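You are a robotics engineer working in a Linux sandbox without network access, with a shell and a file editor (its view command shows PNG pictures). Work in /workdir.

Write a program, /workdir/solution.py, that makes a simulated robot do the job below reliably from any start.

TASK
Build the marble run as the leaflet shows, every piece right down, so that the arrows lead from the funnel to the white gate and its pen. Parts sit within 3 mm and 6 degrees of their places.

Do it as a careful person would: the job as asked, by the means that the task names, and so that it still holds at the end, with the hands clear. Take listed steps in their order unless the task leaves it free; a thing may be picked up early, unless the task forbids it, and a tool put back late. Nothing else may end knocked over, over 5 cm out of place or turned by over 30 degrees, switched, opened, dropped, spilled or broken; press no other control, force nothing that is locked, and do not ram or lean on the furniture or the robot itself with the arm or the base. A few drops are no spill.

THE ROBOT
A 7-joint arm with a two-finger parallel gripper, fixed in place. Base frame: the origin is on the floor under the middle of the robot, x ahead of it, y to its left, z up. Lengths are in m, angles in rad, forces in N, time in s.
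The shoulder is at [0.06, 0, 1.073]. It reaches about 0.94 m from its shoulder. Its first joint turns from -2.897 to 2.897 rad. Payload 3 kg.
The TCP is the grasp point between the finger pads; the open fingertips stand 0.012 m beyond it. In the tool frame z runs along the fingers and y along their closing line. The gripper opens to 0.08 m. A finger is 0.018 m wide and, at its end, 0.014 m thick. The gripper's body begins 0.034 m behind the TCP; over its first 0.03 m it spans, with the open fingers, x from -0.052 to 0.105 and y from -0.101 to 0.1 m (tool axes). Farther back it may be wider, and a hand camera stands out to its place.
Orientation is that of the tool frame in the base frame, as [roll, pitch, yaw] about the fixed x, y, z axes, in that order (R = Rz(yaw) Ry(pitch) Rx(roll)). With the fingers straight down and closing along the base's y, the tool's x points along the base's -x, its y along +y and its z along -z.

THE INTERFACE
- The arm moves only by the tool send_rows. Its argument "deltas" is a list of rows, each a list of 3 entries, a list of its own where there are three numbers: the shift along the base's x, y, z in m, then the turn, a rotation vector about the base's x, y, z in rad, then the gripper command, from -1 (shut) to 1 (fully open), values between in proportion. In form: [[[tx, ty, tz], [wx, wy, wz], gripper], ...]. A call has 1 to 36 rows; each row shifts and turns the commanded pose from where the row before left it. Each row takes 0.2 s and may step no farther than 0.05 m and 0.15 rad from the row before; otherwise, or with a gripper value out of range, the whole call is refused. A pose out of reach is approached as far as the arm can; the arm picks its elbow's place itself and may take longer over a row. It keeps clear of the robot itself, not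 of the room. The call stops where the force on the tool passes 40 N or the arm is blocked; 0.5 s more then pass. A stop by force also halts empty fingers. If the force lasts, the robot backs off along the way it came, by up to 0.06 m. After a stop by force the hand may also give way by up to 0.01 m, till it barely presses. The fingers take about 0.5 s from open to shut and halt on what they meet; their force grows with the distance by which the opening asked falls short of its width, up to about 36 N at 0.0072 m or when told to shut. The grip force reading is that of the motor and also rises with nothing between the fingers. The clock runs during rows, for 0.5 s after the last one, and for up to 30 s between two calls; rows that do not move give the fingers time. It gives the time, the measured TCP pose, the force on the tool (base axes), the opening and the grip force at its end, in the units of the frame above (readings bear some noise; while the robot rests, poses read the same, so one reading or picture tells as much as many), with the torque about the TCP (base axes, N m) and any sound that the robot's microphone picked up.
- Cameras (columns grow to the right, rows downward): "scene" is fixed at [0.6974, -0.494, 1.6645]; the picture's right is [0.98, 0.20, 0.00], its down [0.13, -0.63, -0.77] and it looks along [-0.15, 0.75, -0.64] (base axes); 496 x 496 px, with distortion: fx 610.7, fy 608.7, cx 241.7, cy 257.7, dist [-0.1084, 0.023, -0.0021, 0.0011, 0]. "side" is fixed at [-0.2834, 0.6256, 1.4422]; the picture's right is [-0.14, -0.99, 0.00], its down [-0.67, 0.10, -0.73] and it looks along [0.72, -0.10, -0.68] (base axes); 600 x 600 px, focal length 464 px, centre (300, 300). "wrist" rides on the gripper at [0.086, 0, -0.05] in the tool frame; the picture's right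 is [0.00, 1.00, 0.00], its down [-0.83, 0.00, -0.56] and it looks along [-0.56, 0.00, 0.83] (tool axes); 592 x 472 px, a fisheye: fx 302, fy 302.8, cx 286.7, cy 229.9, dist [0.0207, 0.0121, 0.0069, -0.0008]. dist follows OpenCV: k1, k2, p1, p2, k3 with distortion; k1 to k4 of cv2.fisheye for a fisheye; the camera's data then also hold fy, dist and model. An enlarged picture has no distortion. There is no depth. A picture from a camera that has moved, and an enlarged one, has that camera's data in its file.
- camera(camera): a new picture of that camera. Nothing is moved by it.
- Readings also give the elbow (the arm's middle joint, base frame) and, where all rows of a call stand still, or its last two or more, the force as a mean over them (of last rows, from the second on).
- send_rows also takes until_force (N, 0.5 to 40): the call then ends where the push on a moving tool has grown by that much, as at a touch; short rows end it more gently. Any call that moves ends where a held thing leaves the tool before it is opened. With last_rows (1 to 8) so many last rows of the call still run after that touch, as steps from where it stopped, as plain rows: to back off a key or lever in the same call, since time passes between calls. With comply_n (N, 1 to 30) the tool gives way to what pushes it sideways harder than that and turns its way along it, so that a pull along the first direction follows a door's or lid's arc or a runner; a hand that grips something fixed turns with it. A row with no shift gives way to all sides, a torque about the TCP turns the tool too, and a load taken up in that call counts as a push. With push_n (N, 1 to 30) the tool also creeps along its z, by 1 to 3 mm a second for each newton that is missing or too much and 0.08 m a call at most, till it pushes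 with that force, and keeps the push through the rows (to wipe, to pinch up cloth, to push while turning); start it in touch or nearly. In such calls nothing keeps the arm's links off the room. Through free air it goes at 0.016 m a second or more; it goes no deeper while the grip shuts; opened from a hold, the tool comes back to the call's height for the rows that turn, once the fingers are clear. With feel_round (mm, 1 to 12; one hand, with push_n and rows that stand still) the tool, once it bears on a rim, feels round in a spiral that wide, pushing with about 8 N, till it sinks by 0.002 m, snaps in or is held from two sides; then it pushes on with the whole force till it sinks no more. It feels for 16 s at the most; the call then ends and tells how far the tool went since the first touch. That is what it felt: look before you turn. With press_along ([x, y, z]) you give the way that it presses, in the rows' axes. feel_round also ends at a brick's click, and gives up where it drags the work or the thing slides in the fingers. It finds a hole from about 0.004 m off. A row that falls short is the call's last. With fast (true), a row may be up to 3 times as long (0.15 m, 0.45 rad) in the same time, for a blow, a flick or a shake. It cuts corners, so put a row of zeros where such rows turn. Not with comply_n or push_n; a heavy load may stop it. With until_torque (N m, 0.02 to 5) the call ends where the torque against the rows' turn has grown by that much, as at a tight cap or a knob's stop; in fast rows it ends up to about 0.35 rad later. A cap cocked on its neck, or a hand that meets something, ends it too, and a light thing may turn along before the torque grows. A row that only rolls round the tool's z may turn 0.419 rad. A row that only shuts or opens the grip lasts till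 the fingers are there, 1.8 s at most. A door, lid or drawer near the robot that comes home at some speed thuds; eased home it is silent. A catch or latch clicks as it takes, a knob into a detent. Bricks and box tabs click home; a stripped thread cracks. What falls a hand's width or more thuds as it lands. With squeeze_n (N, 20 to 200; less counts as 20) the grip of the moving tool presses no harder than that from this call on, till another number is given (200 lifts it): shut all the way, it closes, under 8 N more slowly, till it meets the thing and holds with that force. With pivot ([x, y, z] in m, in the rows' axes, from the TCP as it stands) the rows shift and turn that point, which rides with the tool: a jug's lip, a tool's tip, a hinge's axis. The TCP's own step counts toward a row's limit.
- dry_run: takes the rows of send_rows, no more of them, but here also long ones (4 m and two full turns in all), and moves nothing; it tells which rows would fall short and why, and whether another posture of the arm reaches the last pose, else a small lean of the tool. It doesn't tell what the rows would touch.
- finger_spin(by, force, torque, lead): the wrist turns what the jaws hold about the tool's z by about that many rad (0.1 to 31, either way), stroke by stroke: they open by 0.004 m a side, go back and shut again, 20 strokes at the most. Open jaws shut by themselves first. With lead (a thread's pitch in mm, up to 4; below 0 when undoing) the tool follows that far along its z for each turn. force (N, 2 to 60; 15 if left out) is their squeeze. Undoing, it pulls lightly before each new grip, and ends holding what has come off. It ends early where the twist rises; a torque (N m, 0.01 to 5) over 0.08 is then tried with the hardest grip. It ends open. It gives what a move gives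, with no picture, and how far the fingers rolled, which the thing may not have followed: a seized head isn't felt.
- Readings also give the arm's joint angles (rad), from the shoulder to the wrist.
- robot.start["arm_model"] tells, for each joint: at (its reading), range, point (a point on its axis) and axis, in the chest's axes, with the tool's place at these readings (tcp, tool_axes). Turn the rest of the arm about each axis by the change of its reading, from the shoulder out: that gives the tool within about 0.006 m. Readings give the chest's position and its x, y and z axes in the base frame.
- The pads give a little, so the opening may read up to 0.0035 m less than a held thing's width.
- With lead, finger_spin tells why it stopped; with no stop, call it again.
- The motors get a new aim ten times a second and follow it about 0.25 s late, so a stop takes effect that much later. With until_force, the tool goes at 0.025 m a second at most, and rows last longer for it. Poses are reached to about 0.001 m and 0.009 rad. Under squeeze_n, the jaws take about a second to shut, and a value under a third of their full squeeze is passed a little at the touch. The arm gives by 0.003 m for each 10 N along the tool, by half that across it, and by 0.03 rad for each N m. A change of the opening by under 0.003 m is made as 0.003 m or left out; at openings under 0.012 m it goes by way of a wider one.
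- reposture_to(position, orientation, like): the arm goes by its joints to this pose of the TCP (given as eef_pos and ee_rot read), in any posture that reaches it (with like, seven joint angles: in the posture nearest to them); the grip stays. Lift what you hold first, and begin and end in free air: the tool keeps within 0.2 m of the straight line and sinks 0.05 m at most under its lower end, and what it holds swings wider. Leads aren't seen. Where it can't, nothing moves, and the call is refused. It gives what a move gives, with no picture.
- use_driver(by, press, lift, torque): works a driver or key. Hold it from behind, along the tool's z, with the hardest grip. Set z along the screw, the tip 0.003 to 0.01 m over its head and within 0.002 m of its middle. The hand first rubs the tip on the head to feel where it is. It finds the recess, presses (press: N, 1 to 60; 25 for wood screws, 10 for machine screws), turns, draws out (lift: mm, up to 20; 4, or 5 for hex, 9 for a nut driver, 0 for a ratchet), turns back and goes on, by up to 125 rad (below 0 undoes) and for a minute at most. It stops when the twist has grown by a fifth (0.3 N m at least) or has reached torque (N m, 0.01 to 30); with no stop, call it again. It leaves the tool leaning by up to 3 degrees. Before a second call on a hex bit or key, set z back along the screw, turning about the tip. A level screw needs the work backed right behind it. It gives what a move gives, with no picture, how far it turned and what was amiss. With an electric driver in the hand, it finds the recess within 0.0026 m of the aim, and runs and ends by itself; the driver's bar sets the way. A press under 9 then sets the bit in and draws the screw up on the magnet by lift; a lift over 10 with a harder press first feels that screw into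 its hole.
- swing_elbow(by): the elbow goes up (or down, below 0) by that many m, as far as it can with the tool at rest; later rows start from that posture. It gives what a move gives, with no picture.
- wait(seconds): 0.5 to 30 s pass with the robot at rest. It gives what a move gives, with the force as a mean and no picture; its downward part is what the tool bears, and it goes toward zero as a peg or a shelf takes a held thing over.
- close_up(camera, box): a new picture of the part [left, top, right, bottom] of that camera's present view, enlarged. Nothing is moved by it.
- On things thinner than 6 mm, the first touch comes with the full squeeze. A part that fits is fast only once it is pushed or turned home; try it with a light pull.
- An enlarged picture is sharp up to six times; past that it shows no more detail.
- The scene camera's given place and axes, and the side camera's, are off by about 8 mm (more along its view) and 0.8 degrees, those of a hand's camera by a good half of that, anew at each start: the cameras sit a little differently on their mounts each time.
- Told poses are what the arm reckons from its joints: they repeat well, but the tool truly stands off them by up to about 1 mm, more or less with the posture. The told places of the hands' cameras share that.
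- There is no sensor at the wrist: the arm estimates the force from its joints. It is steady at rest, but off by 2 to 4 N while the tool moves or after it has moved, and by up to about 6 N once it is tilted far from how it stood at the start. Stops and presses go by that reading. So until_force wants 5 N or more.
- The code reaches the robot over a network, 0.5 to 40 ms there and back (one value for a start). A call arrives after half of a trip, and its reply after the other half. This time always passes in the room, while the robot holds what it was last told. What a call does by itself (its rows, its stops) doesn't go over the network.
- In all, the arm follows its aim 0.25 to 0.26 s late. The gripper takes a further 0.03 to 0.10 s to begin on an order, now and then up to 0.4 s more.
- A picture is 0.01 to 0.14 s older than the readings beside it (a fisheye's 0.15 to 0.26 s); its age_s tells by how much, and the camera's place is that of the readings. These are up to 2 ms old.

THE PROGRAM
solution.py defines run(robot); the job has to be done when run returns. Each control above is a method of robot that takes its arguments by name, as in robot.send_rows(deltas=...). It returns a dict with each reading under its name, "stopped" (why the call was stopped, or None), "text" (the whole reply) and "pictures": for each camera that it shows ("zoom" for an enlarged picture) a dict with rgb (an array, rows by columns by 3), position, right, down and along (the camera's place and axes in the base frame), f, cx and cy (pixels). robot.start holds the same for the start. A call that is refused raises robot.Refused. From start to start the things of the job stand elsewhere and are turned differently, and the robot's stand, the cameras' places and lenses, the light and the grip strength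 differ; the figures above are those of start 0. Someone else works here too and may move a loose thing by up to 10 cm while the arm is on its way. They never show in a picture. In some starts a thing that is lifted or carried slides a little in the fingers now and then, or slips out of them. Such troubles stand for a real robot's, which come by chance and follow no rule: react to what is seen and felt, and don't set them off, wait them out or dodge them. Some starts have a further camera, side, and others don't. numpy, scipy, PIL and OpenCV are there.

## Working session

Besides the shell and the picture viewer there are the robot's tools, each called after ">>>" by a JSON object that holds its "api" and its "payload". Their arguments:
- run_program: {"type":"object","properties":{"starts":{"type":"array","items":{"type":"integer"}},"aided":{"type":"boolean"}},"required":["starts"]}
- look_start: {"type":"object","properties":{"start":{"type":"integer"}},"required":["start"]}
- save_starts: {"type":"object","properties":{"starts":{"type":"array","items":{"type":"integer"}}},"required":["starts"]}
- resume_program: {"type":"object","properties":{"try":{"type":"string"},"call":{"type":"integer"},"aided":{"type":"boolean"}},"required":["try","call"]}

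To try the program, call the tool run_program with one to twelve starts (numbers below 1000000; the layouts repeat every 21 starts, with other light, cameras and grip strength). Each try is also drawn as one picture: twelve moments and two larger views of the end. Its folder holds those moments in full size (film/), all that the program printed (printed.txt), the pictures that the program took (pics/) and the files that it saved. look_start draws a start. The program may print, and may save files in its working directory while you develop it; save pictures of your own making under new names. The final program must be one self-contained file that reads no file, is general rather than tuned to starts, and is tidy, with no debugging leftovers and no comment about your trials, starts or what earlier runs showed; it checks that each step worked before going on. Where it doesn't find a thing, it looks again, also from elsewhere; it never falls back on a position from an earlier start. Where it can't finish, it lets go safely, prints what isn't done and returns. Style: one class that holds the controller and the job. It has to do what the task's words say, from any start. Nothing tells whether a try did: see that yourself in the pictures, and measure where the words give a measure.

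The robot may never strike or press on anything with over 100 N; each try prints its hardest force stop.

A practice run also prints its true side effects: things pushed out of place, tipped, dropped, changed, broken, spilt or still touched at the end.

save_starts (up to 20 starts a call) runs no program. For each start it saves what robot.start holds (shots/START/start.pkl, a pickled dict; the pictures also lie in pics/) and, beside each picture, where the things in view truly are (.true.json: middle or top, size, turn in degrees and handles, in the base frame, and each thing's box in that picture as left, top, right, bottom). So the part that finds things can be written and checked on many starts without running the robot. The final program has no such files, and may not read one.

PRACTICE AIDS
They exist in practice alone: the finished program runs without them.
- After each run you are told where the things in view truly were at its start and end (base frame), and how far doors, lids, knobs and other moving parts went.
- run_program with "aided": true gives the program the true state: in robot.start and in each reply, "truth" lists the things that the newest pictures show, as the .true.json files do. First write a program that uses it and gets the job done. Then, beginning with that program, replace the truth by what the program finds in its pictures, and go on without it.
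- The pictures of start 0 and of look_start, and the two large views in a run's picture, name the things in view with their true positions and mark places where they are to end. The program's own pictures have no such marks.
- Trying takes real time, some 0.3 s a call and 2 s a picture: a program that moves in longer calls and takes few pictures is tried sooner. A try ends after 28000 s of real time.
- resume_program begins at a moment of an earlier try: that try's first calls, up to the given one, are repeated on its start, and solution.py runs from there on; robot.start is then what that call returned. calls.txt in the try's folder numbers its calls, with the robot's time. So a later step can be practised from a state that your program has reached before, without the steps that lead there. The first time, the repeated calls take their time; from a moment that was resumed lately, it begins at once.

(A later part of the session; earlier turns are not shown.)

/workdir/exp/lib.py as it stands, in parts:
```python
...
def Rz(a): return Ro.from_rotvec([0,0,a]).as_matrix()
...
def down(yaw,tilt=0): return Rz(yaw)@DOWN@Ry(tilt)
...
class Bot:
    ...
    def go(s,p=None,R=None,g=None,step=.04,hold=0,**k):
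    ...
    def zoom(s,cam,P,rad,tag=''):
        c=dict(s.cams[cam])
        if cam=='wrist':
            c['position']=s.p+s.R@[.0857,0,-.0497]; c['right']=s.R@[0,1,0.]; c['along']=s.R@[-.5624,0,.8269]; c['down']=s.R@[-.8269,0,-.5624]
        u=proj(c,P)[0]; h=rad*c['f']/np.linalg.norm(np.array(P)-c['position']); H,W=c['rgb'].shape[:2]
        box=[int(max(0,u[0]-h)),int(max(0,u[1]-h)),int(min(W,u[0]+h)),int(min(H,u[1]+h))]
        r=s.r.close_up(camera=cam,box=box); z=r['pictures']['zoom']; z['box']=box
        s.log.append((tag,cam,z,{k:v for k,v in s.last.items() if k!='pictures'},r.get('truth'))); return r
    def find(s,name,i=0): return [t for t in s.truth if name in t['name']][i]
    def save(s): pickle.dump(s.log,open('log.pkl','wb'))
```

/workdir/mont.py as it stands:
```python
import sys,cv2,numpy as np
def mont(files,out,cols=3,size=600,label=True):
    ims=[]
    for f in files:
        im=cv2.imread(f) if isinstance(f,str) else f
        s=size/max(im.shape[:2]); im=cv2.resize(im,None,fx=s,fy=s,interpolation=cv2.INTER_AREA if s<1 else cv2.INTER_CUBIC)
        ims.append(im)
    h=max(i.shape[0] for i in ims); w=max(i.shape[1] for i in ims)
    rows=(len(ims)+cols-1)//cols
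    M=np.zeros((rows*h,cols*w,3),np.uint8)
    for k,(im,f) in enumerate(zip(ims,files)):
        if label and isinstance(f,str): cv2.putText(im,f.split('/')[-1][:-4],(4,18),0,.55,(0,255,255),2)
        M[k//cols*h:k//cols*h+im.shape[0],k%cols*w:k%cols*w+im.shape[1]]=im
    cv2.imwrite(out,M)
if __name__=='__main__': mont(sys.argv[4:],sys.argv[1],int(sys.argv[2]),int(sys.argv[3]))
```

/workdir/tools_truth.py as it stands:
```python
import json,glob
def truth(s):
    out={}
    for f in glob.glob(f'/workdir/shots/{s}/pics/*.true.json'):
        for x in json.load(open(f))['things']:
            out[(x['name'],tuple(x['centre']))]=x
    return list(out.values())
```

View /tmp/a.png

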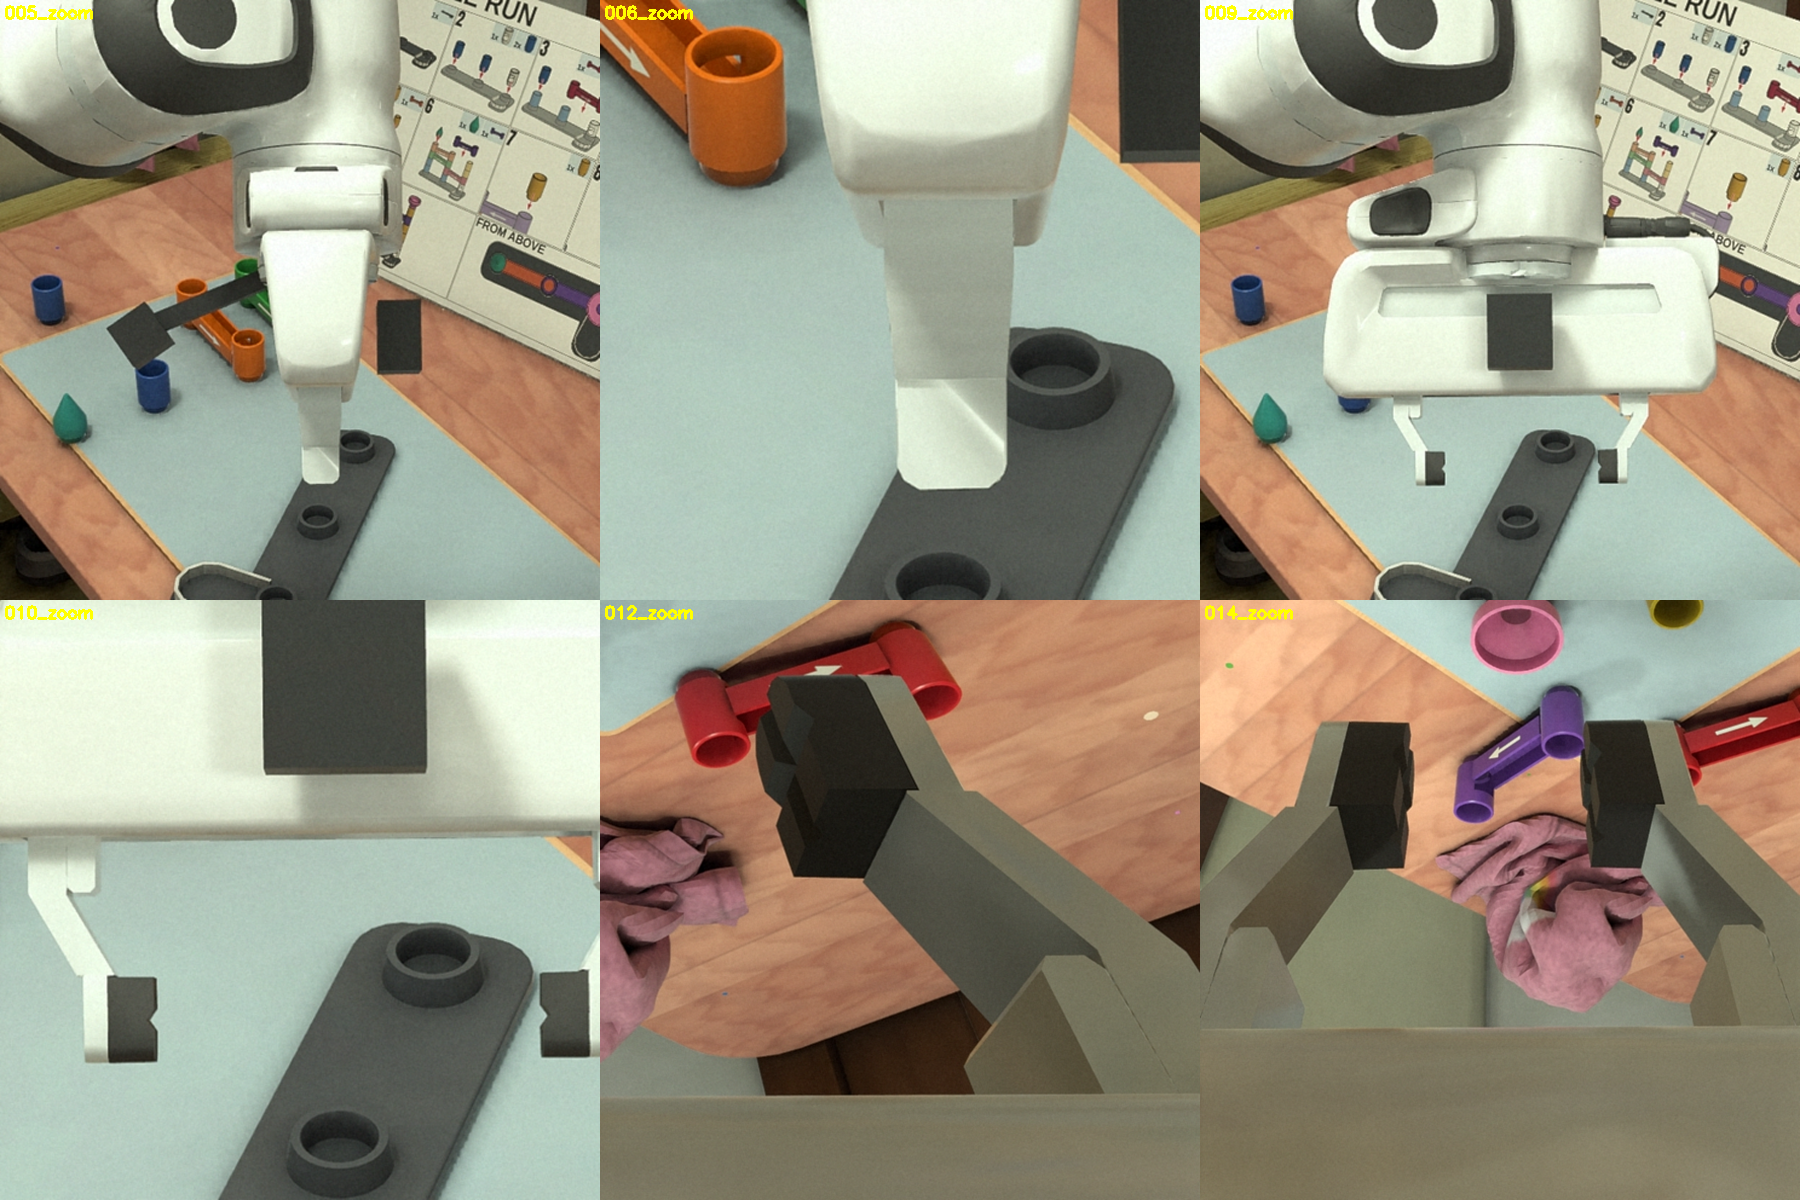

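View /tmp/b.png

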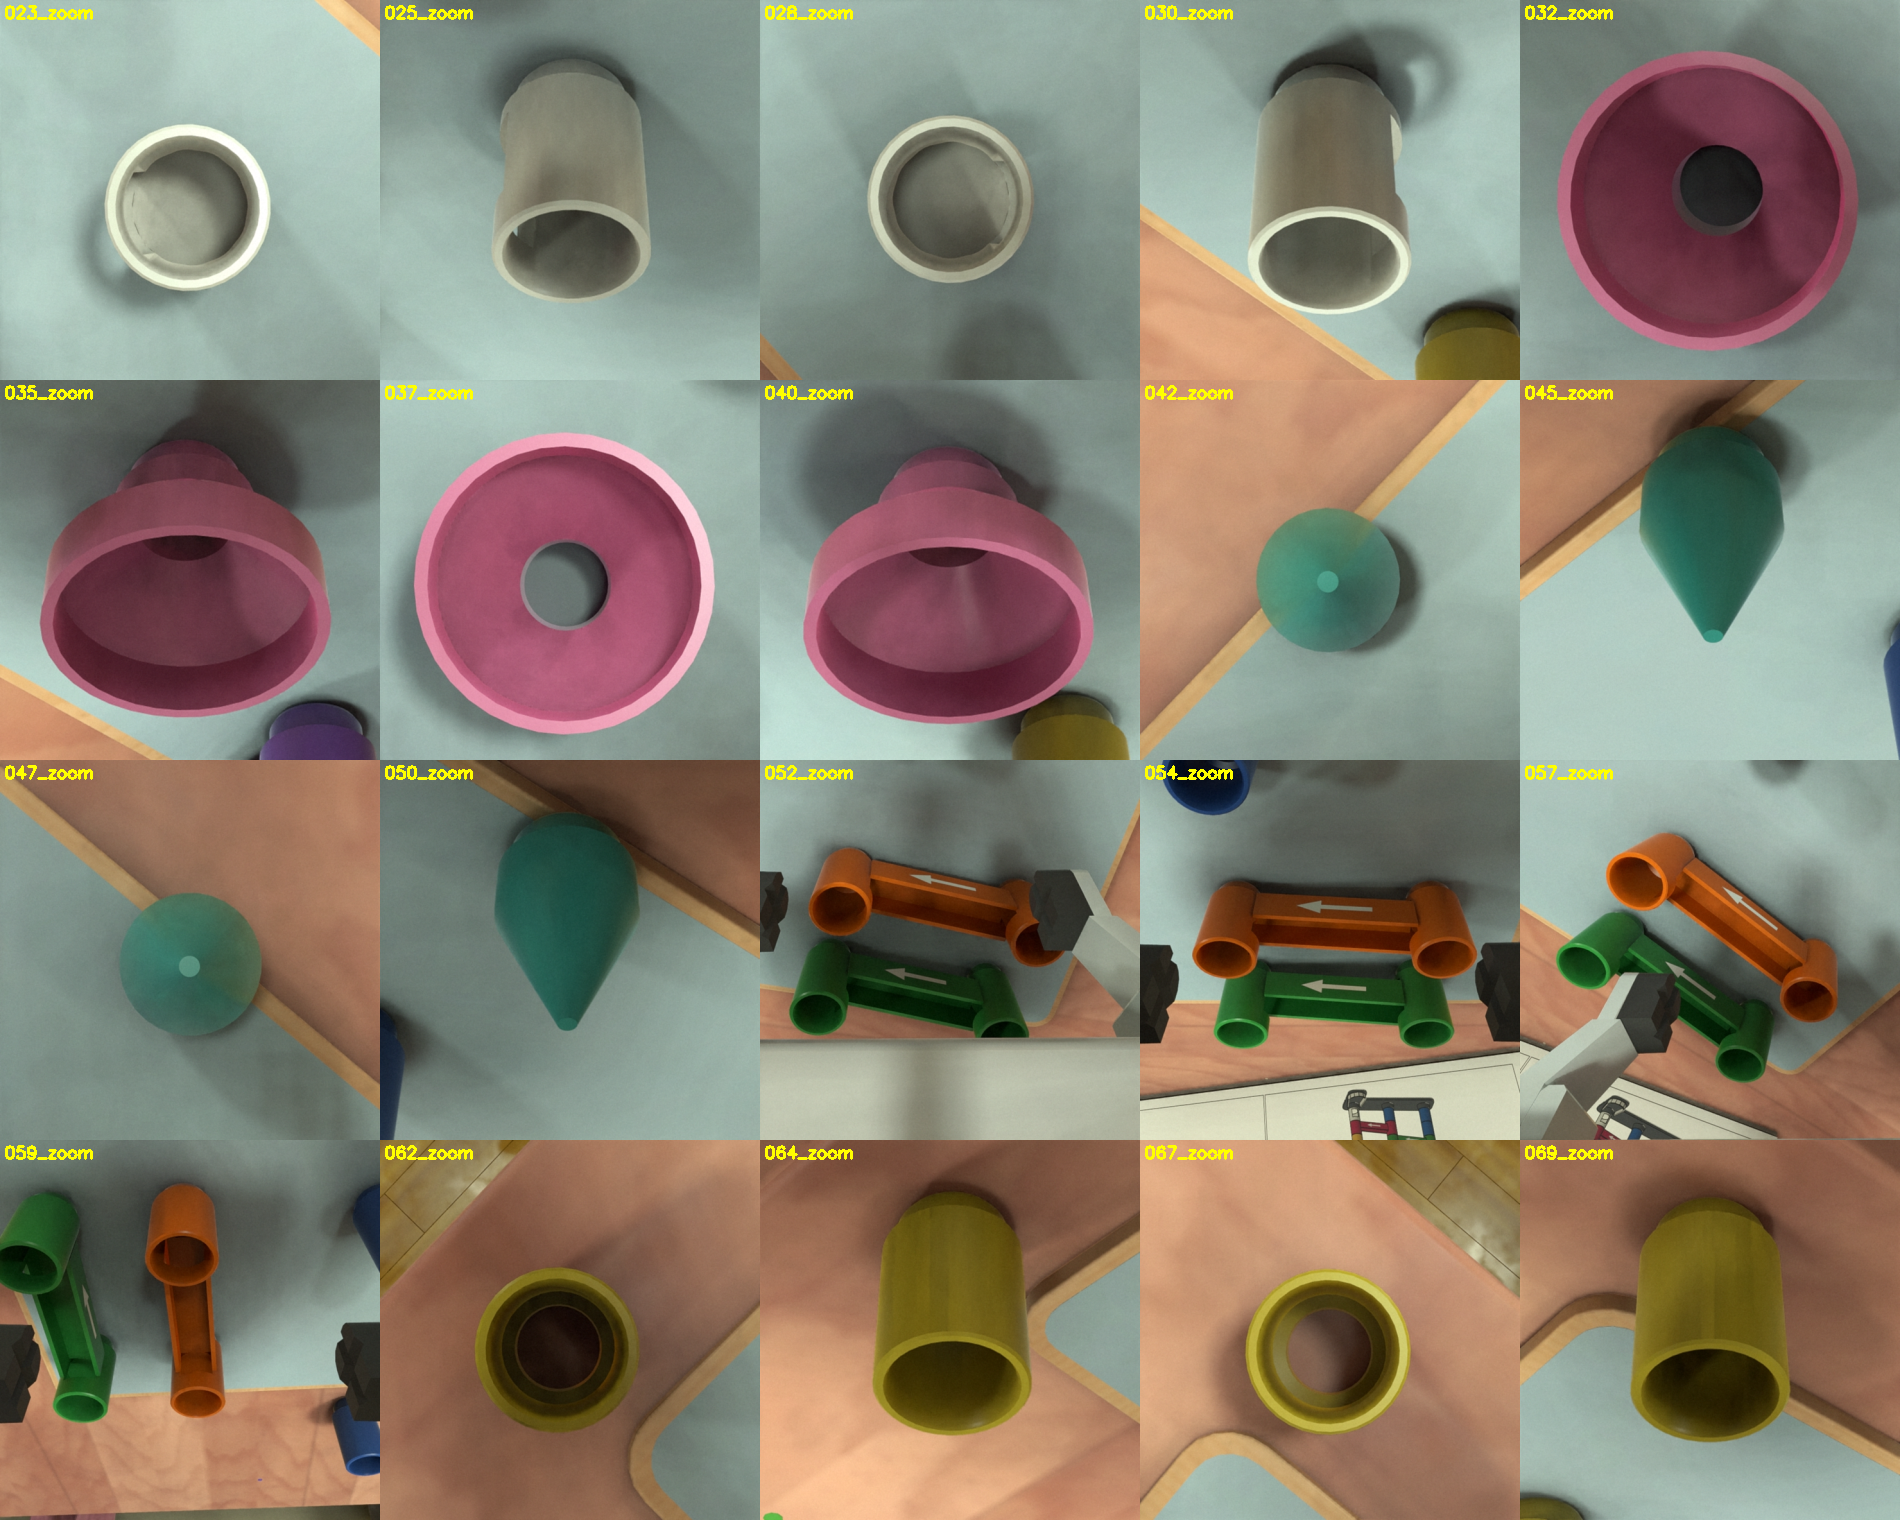

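```bash
cd /workdir && python3 -c "
import pickle
L=pickle.load(open('runs/004_start0/log.pkl','rb'))
for tag,cam,p,l,t in L[5:16]: print(tag,l['clock'],l['eef_pos'],[x['centre'] for x in t if 'yellow' in x['name'] and x['yaw']==69])
from tools_truth import *
for x in truth(17): print(x['name'],x['centre'],x['yaw'],x['size'])
"
cat > exp/e2.py <<'E'
def run(robot):
    b=Bot(robot)
    def view(c,yaw,elev,dist,rad,name):
        # camera looks along azimuth yaw, depressed by elev
        d=Rz(yaw)@[np.cos(elev),0,-np.sin(elev)]
        off=np.clip(np.pi/2-elev,.15,.8)
        R=down(yaw,off-(np.pi/2-elev))
        p=c-d*dist-R@[.0857,0,-.0497]
        p[2]=max(p[2],.82)
        b.go(np.r_[b.p[:2],max(b.p[2],.86)]); b.go(np.r_[p[:2],max(p[2],.86)],R); b.go(p,R,hold=2)
        try: b.zoom('wrist',c,rad,name)
        except robot.Refused as e: print(e)
    c=np.array(b.find('red')['centre'])
    for a in [(0,.45,.2),(0,1.5,.2),(.9,.6,.18),(-.9,.6,.18),(1.57,.7,.18),(-1.57,.7,.18)]: view(c,*a,.078,'chute')
    c=np.array(b.find('base')['centre'])
    for a in [(0,1.4,.3),(0,.8,.3),(1.57,.8,.3),(-1.57,.8,.3)]: view(c,*a,.15,'base')
    c=c+[0,-.11,0]
    for a in [(0,1.5,.18),(0,.7,.18),(1.57,.6,.18),(-1.3,.6,.18)]: view(c,*a,.07,'pen')
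    for n,y in (('funnel',.4),('spire',1.2),('gate',-1.57),('gate',0),('gate',1.57)):
        view(np.array(b.find(n)['centre']),y,.4,.19,.038,n)
    print('MOTION')
    b.go([.5,0,.9],down(0),hold=3)
    def rows(d,n=1,hold=0):
        l=robot.send_rows(deltas=[[list(d),[0,0,0],1]]*n+[[[0,0,0],[0,0,0],1]]*hold); print(d,n,hold,l['clock'],l['eef_pos'],l['ee_rot'],l['contact_force'])
    rows([0,0,0]); rows([0,0,0])
    for i in range(4): rows([.0003,0,0])
    for i in range(4): rows([0,-.0005,0])
    rows([.04,0,0],2); rows([0,0,0]); rows([0,0,0]); rows([-.04,0,0],2,2); rows([0,0,0]);rows([0,.04,0],2); rows([0,-.04,0],2); rows([0,0,-.01],2); rows([0,0,.01],2);  rows([0,0,0])
    print(robot.dry_run(deltas=[[[.5,0,0],[0,0,0],1],[[-.5,0,0],[0,0,3.],1]]))
    print(robot.dry_run(deltas=[[[0,0,0],[0,0,-3.],1]]))
    print(robot.dry_run(deltas=[[[.1,0,0],[0,0,0],1]]))
    b.save()
E
cat exp/lib.py exp/e2.py > solution.py
```

```text
finger 13.1 [0.4999, 0.3008, 0.9998] [[0.606, 0.25, 0.767]]
finger 14.6 [0.4999, 0.3, 0.9997] [[0.606, 0.25, 0.767]]
gate 17.4 [0.6156, 0.3287, 0.8426] [[0.606, 0.25, 0.767]]
gate 19.5 [0.4907, 0.3288, 0.8572] [[0.606, 0.25, 0.767]]
gate 23.3 [0.5658, 0.3814, 0.8427] [[0.606, 0.25, 0.767]]
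gate 25.6 [0.5588, 0.2561, 0.8564] [[0.606, 0.25, 0.767]]
gate 30.9 [0.5682, 0.2771, 0.8433] [[0.606, 0.25, 0.767]]
gate 32.2 [0.559, 0.4028, 0.8574] [[0.606, 0.25, 0.767]]
funnel 35.5 [0.7004, 0.3171, 0.8423] [[0.606, 0.25, 0.767]]
funnel 37.2 [0.5883, 0.3091, 0.857] [[0.606, 0.25, 0.767]]
funnel 41.3 [0.6649, 0.3614, 0.8415] [[0.606, 0.25, 0.767]]
marble run base [0.518, -0.079, 0.757] -90.0 [0.28, 0.125, 0.02]
blue marble tube [0.403, 0.084, 0.769] -134.0 [0.031, 0.031, 0.045]
blue marble tube [0.518, 0.145, 0.769] -3.0 [0.031, 0.031, 0.045]
white marble gate [0.38, -0.228, 0.769] -50.0 [0.031, 0.031, 0.045]
blue marble tube [0.337, -0.109, 0.757] 3.0 [0.031, 0.031, 0.045]
red marble chute [0.63, -0.233, 0.769] 99.0 [0.141, 0.031, 0.045]
green marble chute [0.633, 0.191, 0.769] -90.0 [0.141, 0.031, 0.045]
yellow marble tube [0.533, -0.516, 0.763] 87.0 [0.031, 0.031, 0.045]
orange marble chute [0.568, 0.167, 0.769] -90.0 [0.141, 0.031, 0.045]
yellow marble tube [0.429, -0.507, 0.757] -174.0 [0.031, 0.031, 0.045]
purple marble chute [0.648, -0.39, 0.767] 45.0 [0.141, 0.031, 0.045]
teal marble spire [0.489, 0.291, 0.771] -160.0 [0.032, 0.032, 0.049]
yellow marble tube [0.497, -0.289, 0.769] -90.0 [0.031, 0.031, 0.045]
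pink marble funnel [0.496, -0.379, 0.768] -90.0 [0.058, 0.058, 0.043]
blue work board [0.525, -0.079, 0.744] -90.0 [0.769, 0.292, 0.006]
```

>>> {"api": "run_program", "payload": {"starts": [17], "aided": true}}

```text
start 17: the program ran to its end; ended at 121 s after 100 calls; force stops 0; side effects: none; picture: runs/005_start17/film.png
truly, at the start (base frame, m): marble run base middle [0.518, -0.079, 0.757], turned -90.0 degrees; blue marble tube middle [0.403, 0.084, 0.769], turned -134.0 degrees; blue marble tube middle [0.518, 0.145, 0.769], turned -3.0 degrees; white marble gate middle [0.38, -0.228, 0.769], turned -50.0 degrees; blue marble tube middle [0.337, -0.109, 0.757], turned 3.0 degrees; red marble chute middle [0.63, -0.233, 0.769], turned 99.0 degrees; green marble chute middle [0.633, 0.191, 0.769], turned -90.0 degrees; yellow marble tube middle [0.533, -0.516, 0.763], turned 87.0 degrees; orange marble chute middle [0.568, 0.167, 0.769], turned -90.0 degrees; yellow marble tube middle [0.429, -0.507, 0.757], turned -174.0 degrees; purple marble chute middle [0.648, -0.39, 0.767], turned 45.0 degrees; teal marble spire middle [0.489, 0.291, 0.771], turned -160.0 degrees; yellow marble tube middle [0.497, -0.289, 0.769], turned -90.0 degrees; pink marble funnel middle [0.496, -0.379, 0.768], turned -90.0 degrees; blue work board middle [0.525, -0.079, 0.744], turned -90.0 degrees
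truly, at the end (base frame, m): marble run base middle [0.518, -0.079, 0.757], turned -90.0 degrees; blue marble tube middle [0.403, 0.084, 0.769], turned -134.0 degrees; blue marble tube middle [0.518, 0.145, 0.769], turned -3.0 degrees; white marble gate middle [0.38, -0.228, 0.769], turned -50.0 degrees; blue marble tube middle [0.337, -0.109, 0.757], turned 3.0 degrees; red marble chute middle [0.63, -0.233, 0.769], turned 99.0 degrees; green marble chute middle [0.633, 0.191, 0.769], turned -90.0 degrees; yellow marble tube middle [0.533, -0.516, 0.763], turned 87.0 degrees; orange marble chute middle [0.568, 0.167, 0.769], turned -90.0 degrees; yellow marble tube middle [0.429, -0.507, 0.757], turned -174.0 degrees; purple marble chute middle [0.648, -0.39, 0.767], turned 45.0 degrees; teal marble spire middle [0.489, 0.291, 0.771], turned -160.0 degrees; yellow marble tube middle [0.497, -0.289, 0.769], turned -90.0 degrees; pink marble funnel middle [0.496, -0.379, 0.768], turned -90.0 degrees; blue work board middle [0.525, -0.079, 0.744], turned -90.0 degrees; marble run leaflet middle [0.881, 0.168, 0.874], turned -84.0 degrees
: None, 'text': 'every row is in reach', 'every row is in reach': '', 'truth': [{'name': 'marble run base', 'centre': [0.518, -0.079, 0.757], 'size': [0.28, 0.125, 0.02], 'yaw': -90.0, 'tilt': 0, 'foot_top_z': [0.747, 0.767]}, {'name': 'blue marble tube', 'centre': [0.403, 0.084, 0.769], 'size': [0.031, 0.031, 0.045], 'yaw': -134.0, 'tilt': 0, 'foot_top_z': [0.747, 0.792]}, {'name': 'blue marble tube', 'centre': [0.518, 0.145, 0.769], 'size': [0.031, 0.031, 0.045], 'yaw': -3.0, 'tilt': 0, 'foot_top_z': [0.747, 0.792]}, {'name': 'white marble gate', 'centre': [0.38, -0.228, 0.769], 'size': [0.031, 0.031, 0.045], 'yaw': -50.0, 'tilt':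 0, 'foot_top_z': [0.747, 0.792]}, {'name': 'blue marble tube', 'centre': [0.337, -0.109, 0.757], 'size': [0.031, 0.031, 0.045], 'yaw': 3.0, 'tilt': 92, 'foot_top_z': [0.74, 0.773]}, {'name': 'red marble chute', 'centre': [0.63, -0.233, 0.769], 'size': [0.141, 0.031, 0.045], 'yaw': 99.0, 'tilt': 0, 'foot_top_z': [0.747, 0.792]}, {'name': 'green marble chute', 'centre': [0.633, 0.191, 0.769], 'size': [0.141, 0.031, 0.045], 'yaw': -90.0, 'tilt': 0, 'foot_top_z': [0.747, 0.792]}, {'name': 'yellow marble tube', 'centre': [0.533, -0.516, 0.763], 'size': [0.031, 0.031, 0.045], 'yaw': 87.0, 'tilt': 0, 'foot_top_z': [0.741, 0.786]}, {'name': 'orange marble chute', 'centre': [0.568, 0.167, 0.769], 'size': [0.141, 0.031, 0.045], 'yaw': -90.0, 'tilt': 0, 'foot_top_z': [0.747, 0.792]}, {'name': 'yellow marble tube', 'centre': [0.429, -0.507, 0.757], 'size': [0.031, 0.031, 0.045], 'yaw': -174.0, 'tilt': 90, 'foot_top_z': [0.736, 0.778]}, {'name': 'purple marble chute', 'centre': [0.648, -0.39, 0.767], 'size': [0.141, 0.031, 0.045], 'yaw': 45.0, 'tilt': 3, 'foot_top_z': [0.741, 0.793]}, {'name': 'teal marble spire', 'centre': [0.489, 0.291, 0.771], 'size': [0.032, 0.032, 0.049], 'yaw': -160.0, 'tilt': 0, 'foot_top_z': [0.747, 0.796]}, {'name': 'yellow marble tube', 'centre': [0.497, -0.289, 0.769], 'size': [0.031, 0.031, 0.045], 'yaw': -90.0, 'tilt': 0, 'foot_top_z': [0.747, 0.792]}, {'name': 'pink marble funnel', 'centre': [0.496, -0.379, 0.768], 'size': [0.058, 0.058, 0.043], 'yaw': -90.0, 'tilt': 0, 'foot_top_z': [0.747, 0.79]}, {'name': 'blue work board', 'centre': [0.525, -0.079, 0.744], 'size': [0.769, 0.292, 0.006], 'yaw': -90.0, 'tilt': 0, 'foot_top_z': [0.741, 0.747]}, {'name': 'marble run leaflet', 'centre': [0.881, 0.168, 0.874], 'size': [0.42, 0.193, 0.265], 'yaw': -84.0,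 'tilt': 0, 'foot_top_z': [0.741, 1.006]}], 'pictures': {}}
```

```bash
cd /workdir && sed -n '/MOTION/,$p' runs/005_start17/printed.txt | cut -c1-420; python3 mont.py /tmp/a.png 5 400 $(ls runs/005_start17/pics/*zoom*.png); python3 -c "
import pickle
L=pickle.load(open('runs/004_start0/log.pkl','rb'))
for tag,cam,p,l,t in L[16:]: print(tag,l['clock'],l['eef_pos'],[x['centre'] for x in t if 'yellow' in x['name'] and x['yaw']==69])"
```

```text
MOTION
go [0.5 0.  0.9] err mm [ 0.7 -0.3  0.4] rot [-0.    -0.005  0.003] F [0.4, -0.2, 0.2] w 0.08 0.1 None []
[0, 0, 0] 1 0 106.0 [0.5007, -0.0003, 0.9004] [3.142, 0.005, -3.139] [0.4, -0.2, 0.2]
[0, 0, 0] 1 0 106.7 [0.5007, -0.0004, 0.9004] [3.142, 0.005, -3.139] [0.4, -0.2, 0.2]
[0.0003, 0, 0] 1 0 107.4 [0.5007, -0.0003, 0.9004] [3.142, 0.005, -3.139] [0.4, -0.2, 0.2]
[0.0003, 0, 0] 1 0 108.1 [0.5017, -0.0002, 0.9003] [3.142, 0.005, -3.139] [-0.1, 0.3, -0.6]
[0.0003, 0, 0] 1 0 108.8 [0.5017, -0.0002, 0.9003] [3.142, 0.005, -3.139] [0.0, 0.3, -0.8]
[0.0003, 0, 0] 1 0 109.5 [0.5017, -0.0002, 0.9004] [3.142, 0.005, -3.139] [-0.1, 0.3, -0.7]
[0, -0.0005, 0] 1 0 110.2 [0.5024, -0.0007, 0.9004] [3.142, 0.005, -3.139] [-0.7, -0.2, -0.4]
[0, -0.0005, 0] 1 0 110.9 [0.5023, -0.0006, 0.9004] [3.142, 0.005, -3.139] [-0.7, -0.2, -0.4]
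[0, -0.0005, 0] 1 0 111.6 [0.5022, -0.0016, 0.9005] [3.142, 0.005, -3.139] [-0.2, -0.6, 0.2]
[0, -0.0005, 0] 1 0 112.3 [0.5022, -0.0017, 0.9004] [3.142, 0.005, -3.139] [-0.1, -0.6, 0.2]
[0.04, 0, 0] 2 0 113.2 [0.5817, -0.0023, 0.9003] [-3.138, -0.002, -3.14] [0.2, 0.1, 0.9]
[0, 0, 0] 1 0 113.9 [0.5817, -0.0023, 0.9003] [-3.138, 0.002, -3.138] [0.2, -0.2, 1.0]
[0, 0, 0] 1 0 114.6 [0.5817, -0.0022, 0.9004] [-3.138, 0.002, -3.138] [0.2, -0.2, 1.0]
[-0.04, 0, 0] 2 2 115.9 [0.502, -0.0023, 0.9001] [-3.138, 0.002, -3.138] [0.5, -0.8, 0.1]
[0, 0, 0] 1 0 116.6 [0.5021, -0.0023, 0.9001] [-3.138, 0.002, -3.138] [0.5, -0.9, 0.1]
[0, 0.04, 0] 2 0 117.5 [0.5021, 0.0779, 0.9006] [-3.136, 0.002, -3.14] [0.2, -0.6, 0.6]
[0, -0.04, 0] 2 0 118.4 [0.5019, -0.002, 0.9002] [3.14, 0.002, -3.138] [0.9, -0.2, 0.7]
[0, 0, -0.01] 2 0 119.3 [0.5023, -0.0023, 0.8803] [-3.138, 0.002, -3.14] [-0.3, 0.3, 0.1]
[0, 0, 0.01] 2 0 120.2 [0.5021, -0.0024, 0.8999] [-3.138, 0.002, -3.138] [-0.4, -0.8, -0.1]
[0, 0, 0] 1 0 120.9 [0.502, -0.0025, 0.9003] [-3.138, 0.002, -3.138] [-0.5, -0.6, 0.1]
{'stopped': None, 'text': 'would fall short: row 1, 2 (row 1: the arm is stretched; short by 0.137 m and 0.0 rad; another posture of the arm reaches the last pose)', 'would fall short': 'row 1, 2 (row 1: the arm is stretched; short by 0.137 m and 0.0 rad; another posture of the arm reaches the last pose)', 'truth': [{'name': 'marble run base', 'centre': [0.518, -0.079, 0.757], 'size': [0.28, 0.125, 0.02], 'yaw': -90.
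{'stopped': None, 'text': 'every row is in reach', 'every row is in reach': '', 'truth': [{'name': 'marble run base', 'centre': [0.518, -0.079, 0.757], 'size': [0.28, 0.125, 0.02], 'yaw': -90.0, 'tilt': 0, 'foot_top_z': [0.747, 0.767]}, {'name': 'blue marble tube', 'centre': [0.403, 0.084, 0.769], 'size': [0.031, 0.031, 0.045], 'yaw': -134.0, 'tilt': 0, 'foot_top_z': [0.747, 0.792]}, {'name': 'blue marble tube', 'cen
{'stopped': None, 'text': 'every row is in reach', 'every row is in reach': '', 'truth': [{'name': 'marble run base', 'centre': [0.518, -0.079, 0.757], 'size': [0.28, 0.125, 0.02], 'yaw': -90.0, 'tilt': 0, 'foot_top_z': [0.747, 0.767]}, {'name': 'blue marble tube', 'centre': [0.403, 0.084, 0.769], 'size': [0.031, 0.031, 0.045], 'yaw': -134.0, 'tilt': 0, 'foot_top_z': [0.747, 0.792]}, {'name': 'blue marble tube', 'cen
funnel 43.3 [0.6569, 0.2368, 0.8554] [[0.606, 0.25, 0.767]]
spire 47.4 [0.2719, 0.5919, 0.8444] [[0.606, 0.25, 0.767]]
spire 49.5 [0.1477, 0.5919, 0.8579] [[0.606, 0.25, 0.767]]
spire 53.4 [0.2238, 0.6437, 0.846] [[0.606, 0.25, 0.767]]
spire 54.9 [0.216, 0.5172, 0.8598] [[0.606, 0.25, 0.767]]
orange 57.1 [0.3048, 0.6948, 0.8473] [[0.606, 0.25, 0.767]]
orange 58.7 [0.2649, 0.6958, 0.8586] [[0.606, 0.25, 0.767]]
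orange 60.6 [0.2718, 0.7345, 0.8497] [[0.606, 0.25, 0.767]]
orange 62.8 [0.3649, 0.6944, 0.8585] [[0.606, 0.25, 0.767]]
yellow 66.9 [0.6675, 0.1588, 0.8369] [[0.669, 0.258, 0.767]]
yellow 69.1 [0.5428, 0.1598, 0.8514] [[0.669, 0.258, 0.767]]
yellow 72.8 [0.6189, 0.2127, 0.8377] [[0.669, 0.258, 0.767]]
yellow 74.2 [0.6103, 0.0851, 0.8524] [[0.669, 0.258, 0.767]]
```

View /tmp/a.png

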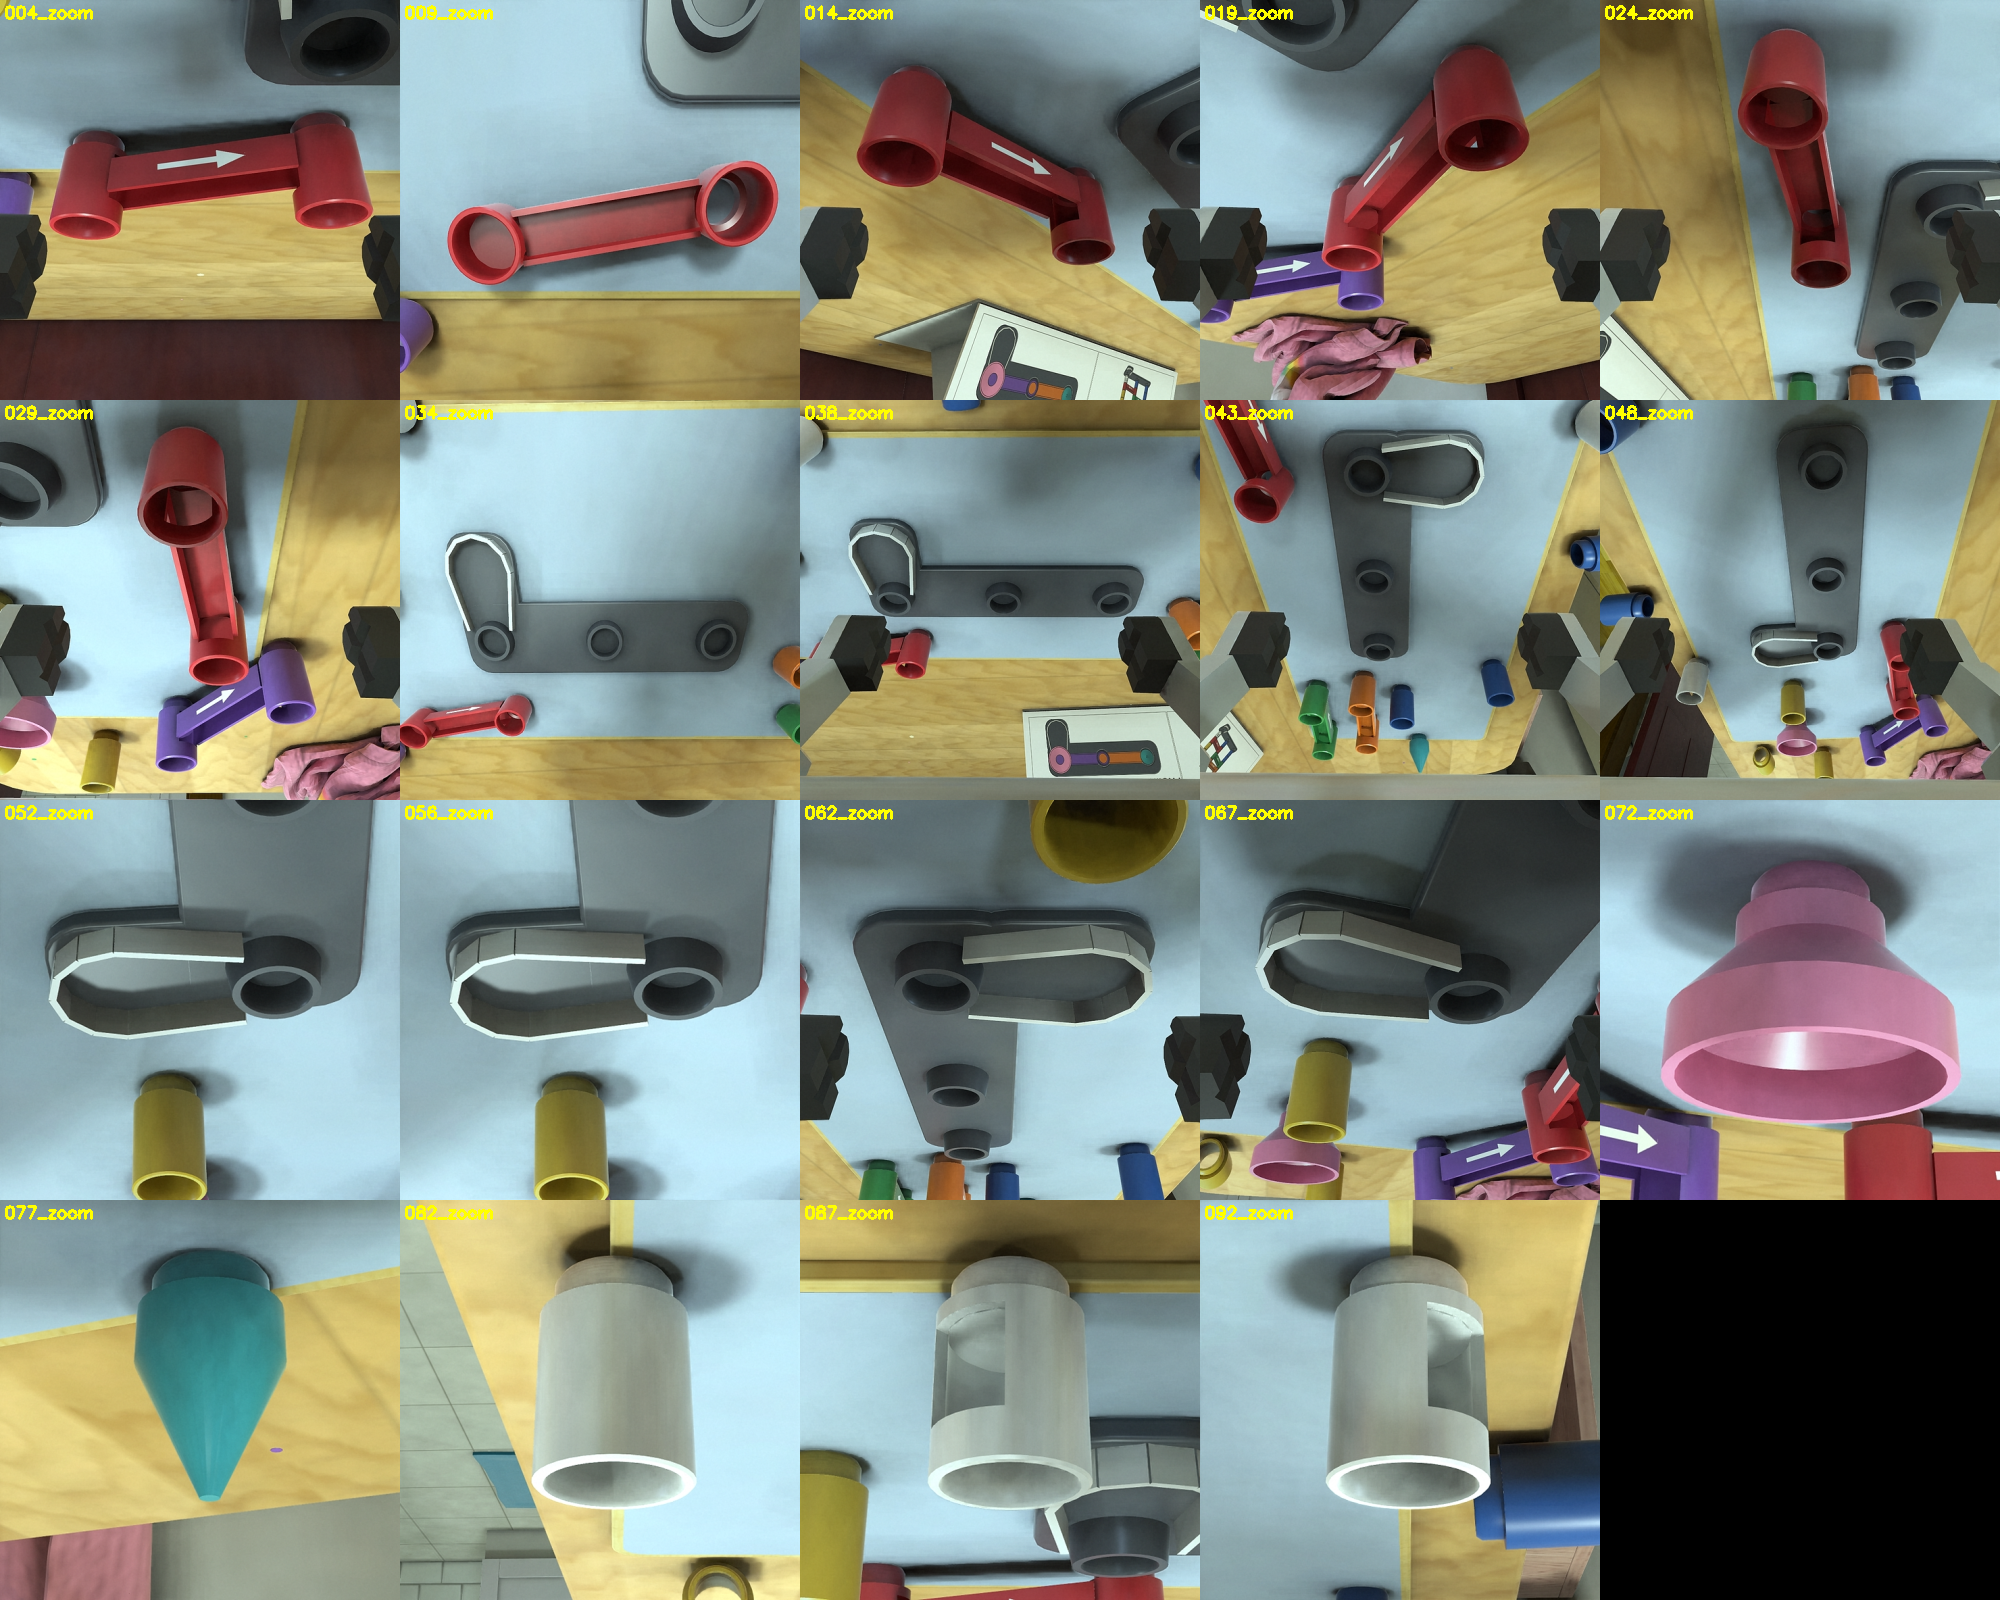

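```bash
cd /workdir
python3 -c "
from tools_truth import *
import numpy as np, pickle
from scipy.spatial.transform import Rotation as Ro
np.set_printoptions(precision=4,suppress=True,linewidth=200)
A=[]
for s in range(21):
  t=truth(s); g=lambda n:[x for x in t if n in x['name']][0]['size']
  A.append(g('base')+g('tube')[1:]+g('chute')[:1]+g('funnel')[1:]+g('spire')[1:])
A=np.array(A); print((A/A[:,:1]*280).mean(0),(A/A[:,:1]*280).std(0))
L=pickle.load(open('runs/005_start17/log.pkl','rb'))
for tag,cam,w,d,t in L[:10]:
  R=Ro.from_euler('xyz',d['ee_rot']).as_matrix(); p=np.array(d['eef_pos'])
  print(R.T@(w['position']-p),R.T@w['along'],R.T@w['right'],w['box'],w['f'],w['cx'],w['cy'],w['rgb'].shape)
for s in range(6):
  d=pickle.load(open(f'shots/{s}/start.pkl','rb')); m=d['arm_model']; w=d['pictures']['wrist']; R=np.array(m['tool_axes']).T; p=np.array(m['tcp'])+d['chest position']
  print(R.T@(w['position']-p),R.T@w['along'],R.T@w['right'])
"
```

```text
[280.     125.0462  20.0313  31.4822  45.0404 141.4948  57.9331  42.9937  32.0599  49.0325] [0.     0.2972 0.3248 0.2983 0.2555 0.3542 0.2941 0.2663 0.2812 0.2594]
[ 0.0857  0.0001 -0.0498] [-0.5623  0.0018  0.8269] [ 0.0002  1.     -0.0021] [170, 174, 405, 409] 641.7 293.7 133.6 (592, 592, 3)
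[ 0.0858  0.     -0.0497] [-0.5621  0.0016  0.827 ] [ 0.0018  1.     -0.0008] [166, 0, 402, 211] 585.8 303.4 602.7 (592, 592, 3)
[ 0.0859 -0.0003 -0.0497] [-0.5639  0.0019  0.8258] [ 0.0007  0.9999 -0.0017] [156, 161, 417, 422] 559.1 296.3 147.2 (592, 592, 3)
[ 0.086  -0.0002 -0.0494] [-0.5628  0.0022  0.8267] [ 0.0007  1.     -0.0022] [157, 161, 417, 422] 561.5 295.1 146.6 (592, 592, 3)
[ 0.0857  0.0002 -0.0498] [-0.5634  0.0006  0.8261] [ 0.0002  1.     -0.0006] [155, 160, 415, 421] 562.2 300.2 148.7 (592, 592, 3)
[ 0.0859 -0.0001 -0.0497] [-0.5612  0.0007  0.8277] [0.0017 1.     0.0003] [155, 161, 417, 424] 554.9 297.5 145.2 (592, 592, 3)
[ 0.0856  0.0001 -0.0496] [-0.5621  0.0001  0.8271] [-0.0003  1.     -0.0004] [135, 0, 436, 253] 441.8 298.6 503.3 (592, 592, 3)
[ 0.0859 -0.0001 -0.0496] [-0.5631  0.0017  0.8264] [-0.0003  1.     -0.0023] [135, 129, 438, 431] 462.7 296.2 186.8 (592, 592, 3)
[ 0.0858  0.0001 -0.0499] [-0.5632 -0.0007  0.8263] [0.0004 1.     0.001 ] [136, 132, 438, 433] 462.8 295.1 181.4 (592, 592, 3)
[ 0.0859  0.0002 -0.0498] [-0.5611 -0.0001  0.8277] [-0.0005  1.     -0.0002] [145, 125, 450, 430] 459.0 270.7 190.9 (592, 592, 3)
[ 0.0855  0.0002 -0.0497] [-0.5608  0.0011  0.8279] [ 0.001   1.     -0.0006]
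[ 0.0856 -0.     -0.0496] [-0.5622 -0.0005  0.8271] [0.0002 1.     0.0007]
[ 0.0856  0.0001 -0.0499] [-0.5634  0.0007  0.8262] [ 0.0005  1.     -0.0005]
[ 0.0859 -0.0001 -0.05  ] [-0.563   0.0002  0.8265] [0.0005 1.     0.    ]
[ 0.0865  0.0001 -0.0495] [-0.5618  0.0004  0.8273] [-0.0004  1.     -0.0008]
[ 0.086   0.0002 -0.0497] [-0.5626  0.0007  0.8267] [-0.0005  1.     -0.0012]
```

```bash
cd /workdir && cat > exp/geo.py <<'E'
import cv2, numpy as np, pickle
from scipy.spatial.transform import Rotation as Ro
from scipy.ndimage import map_coordinates
np.set_printoptions(precision=3,suppress=True,linewidth=200)
def pose(p=(0,0,0),R=np.eye(3)):
    T=np.eye(4); T[:3,:3]=R; T[:3,3]=p; return T
def rot(v): return Ro.from_rotvec(v).as_matrix()
def apply(T,P): return P@T[:3,:3].T+T[:3,3]
def lathe(profile,x=0,n=48,a0=0,a1=2*np.pi):
    a=np.linspace(a0,a1,n+1); pr=np.array(profile,float)
    V=np.stack([x+pr[:,:1]*np.cos(a),pr[:,:1]*np.sin(a),pr[:,1:]+0*a],-1)
    return np.stack([V[:-1,:-1],V[:-1,1:],V[1:,1:],V[1:,:-1]],2).reshape(-1,4,3)
def camT(v): return pose(v['position'],Ro.from_matrix(np.c_[v['right'],v['down'],v['along']]).as_matrix())
def proj(v,Pc): return Pc[...,:2]/Pc[...,2:]*v['f']+[v['cx']-.5,v['cy']-.5]
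def ray(v,u): 
    d=np.r_[(np.array(u)-[v['cx']-.5,v['cy']-.5])/v['f'],1]; return d/np.linalg.norm(d)
def ortho(v,Tco,o,ax,ay,lim,res):
    # picture of the plane o + a ax + b ay (object mm), with grid
    a=np.arange(lim[0],lim[1],res); b=np.arange(lim[3],lim[2],-res)
    P=np.array(o)+a[None,:,None]*np.array(ax)+b[:,None,None]*np.array(ay)
    u=proj(v,apply(Tco,P*1e-3)).astype(np.float32)
    im=cv2.remap(v['rgb'][...,::-1],u[...,0],u[...,1],cv2.INTER_CUBIC).copy()
    for x in range(int(np.ceil(lim[0]/10))*10,lim[1],10):
        for y in range(int(np.ceil(lim[2]/10))*10,lim[3],10):
            cv2.drawMarker(im,(int(round((x-lim[0])/res)),int(round((lim[3]-y)/res))),(0,255,0),0,7 if (x or y) else 20)
    return im
E
python3 - <<'E'
import pickle,cv2,numpy as np
L=pickle.load(open('/workdir/runs/005_start17/log.pkl','rb'))
ims=[cv2.resize(L[i][2]['rgb'][...,::-1],None,fx=1.5,fy=1.5,interpolation=cv2.INTER_CUBIC) for i in (0,1,6,12)]
cv2.imwrite('/tmp/a.png',np.vstack([np.hstack([ims[0][200:600],ims[1][300:700]]),np.hstack([ims[2][230:650],ims[3][200:620]])]))
E
```

```text
(no output)
```

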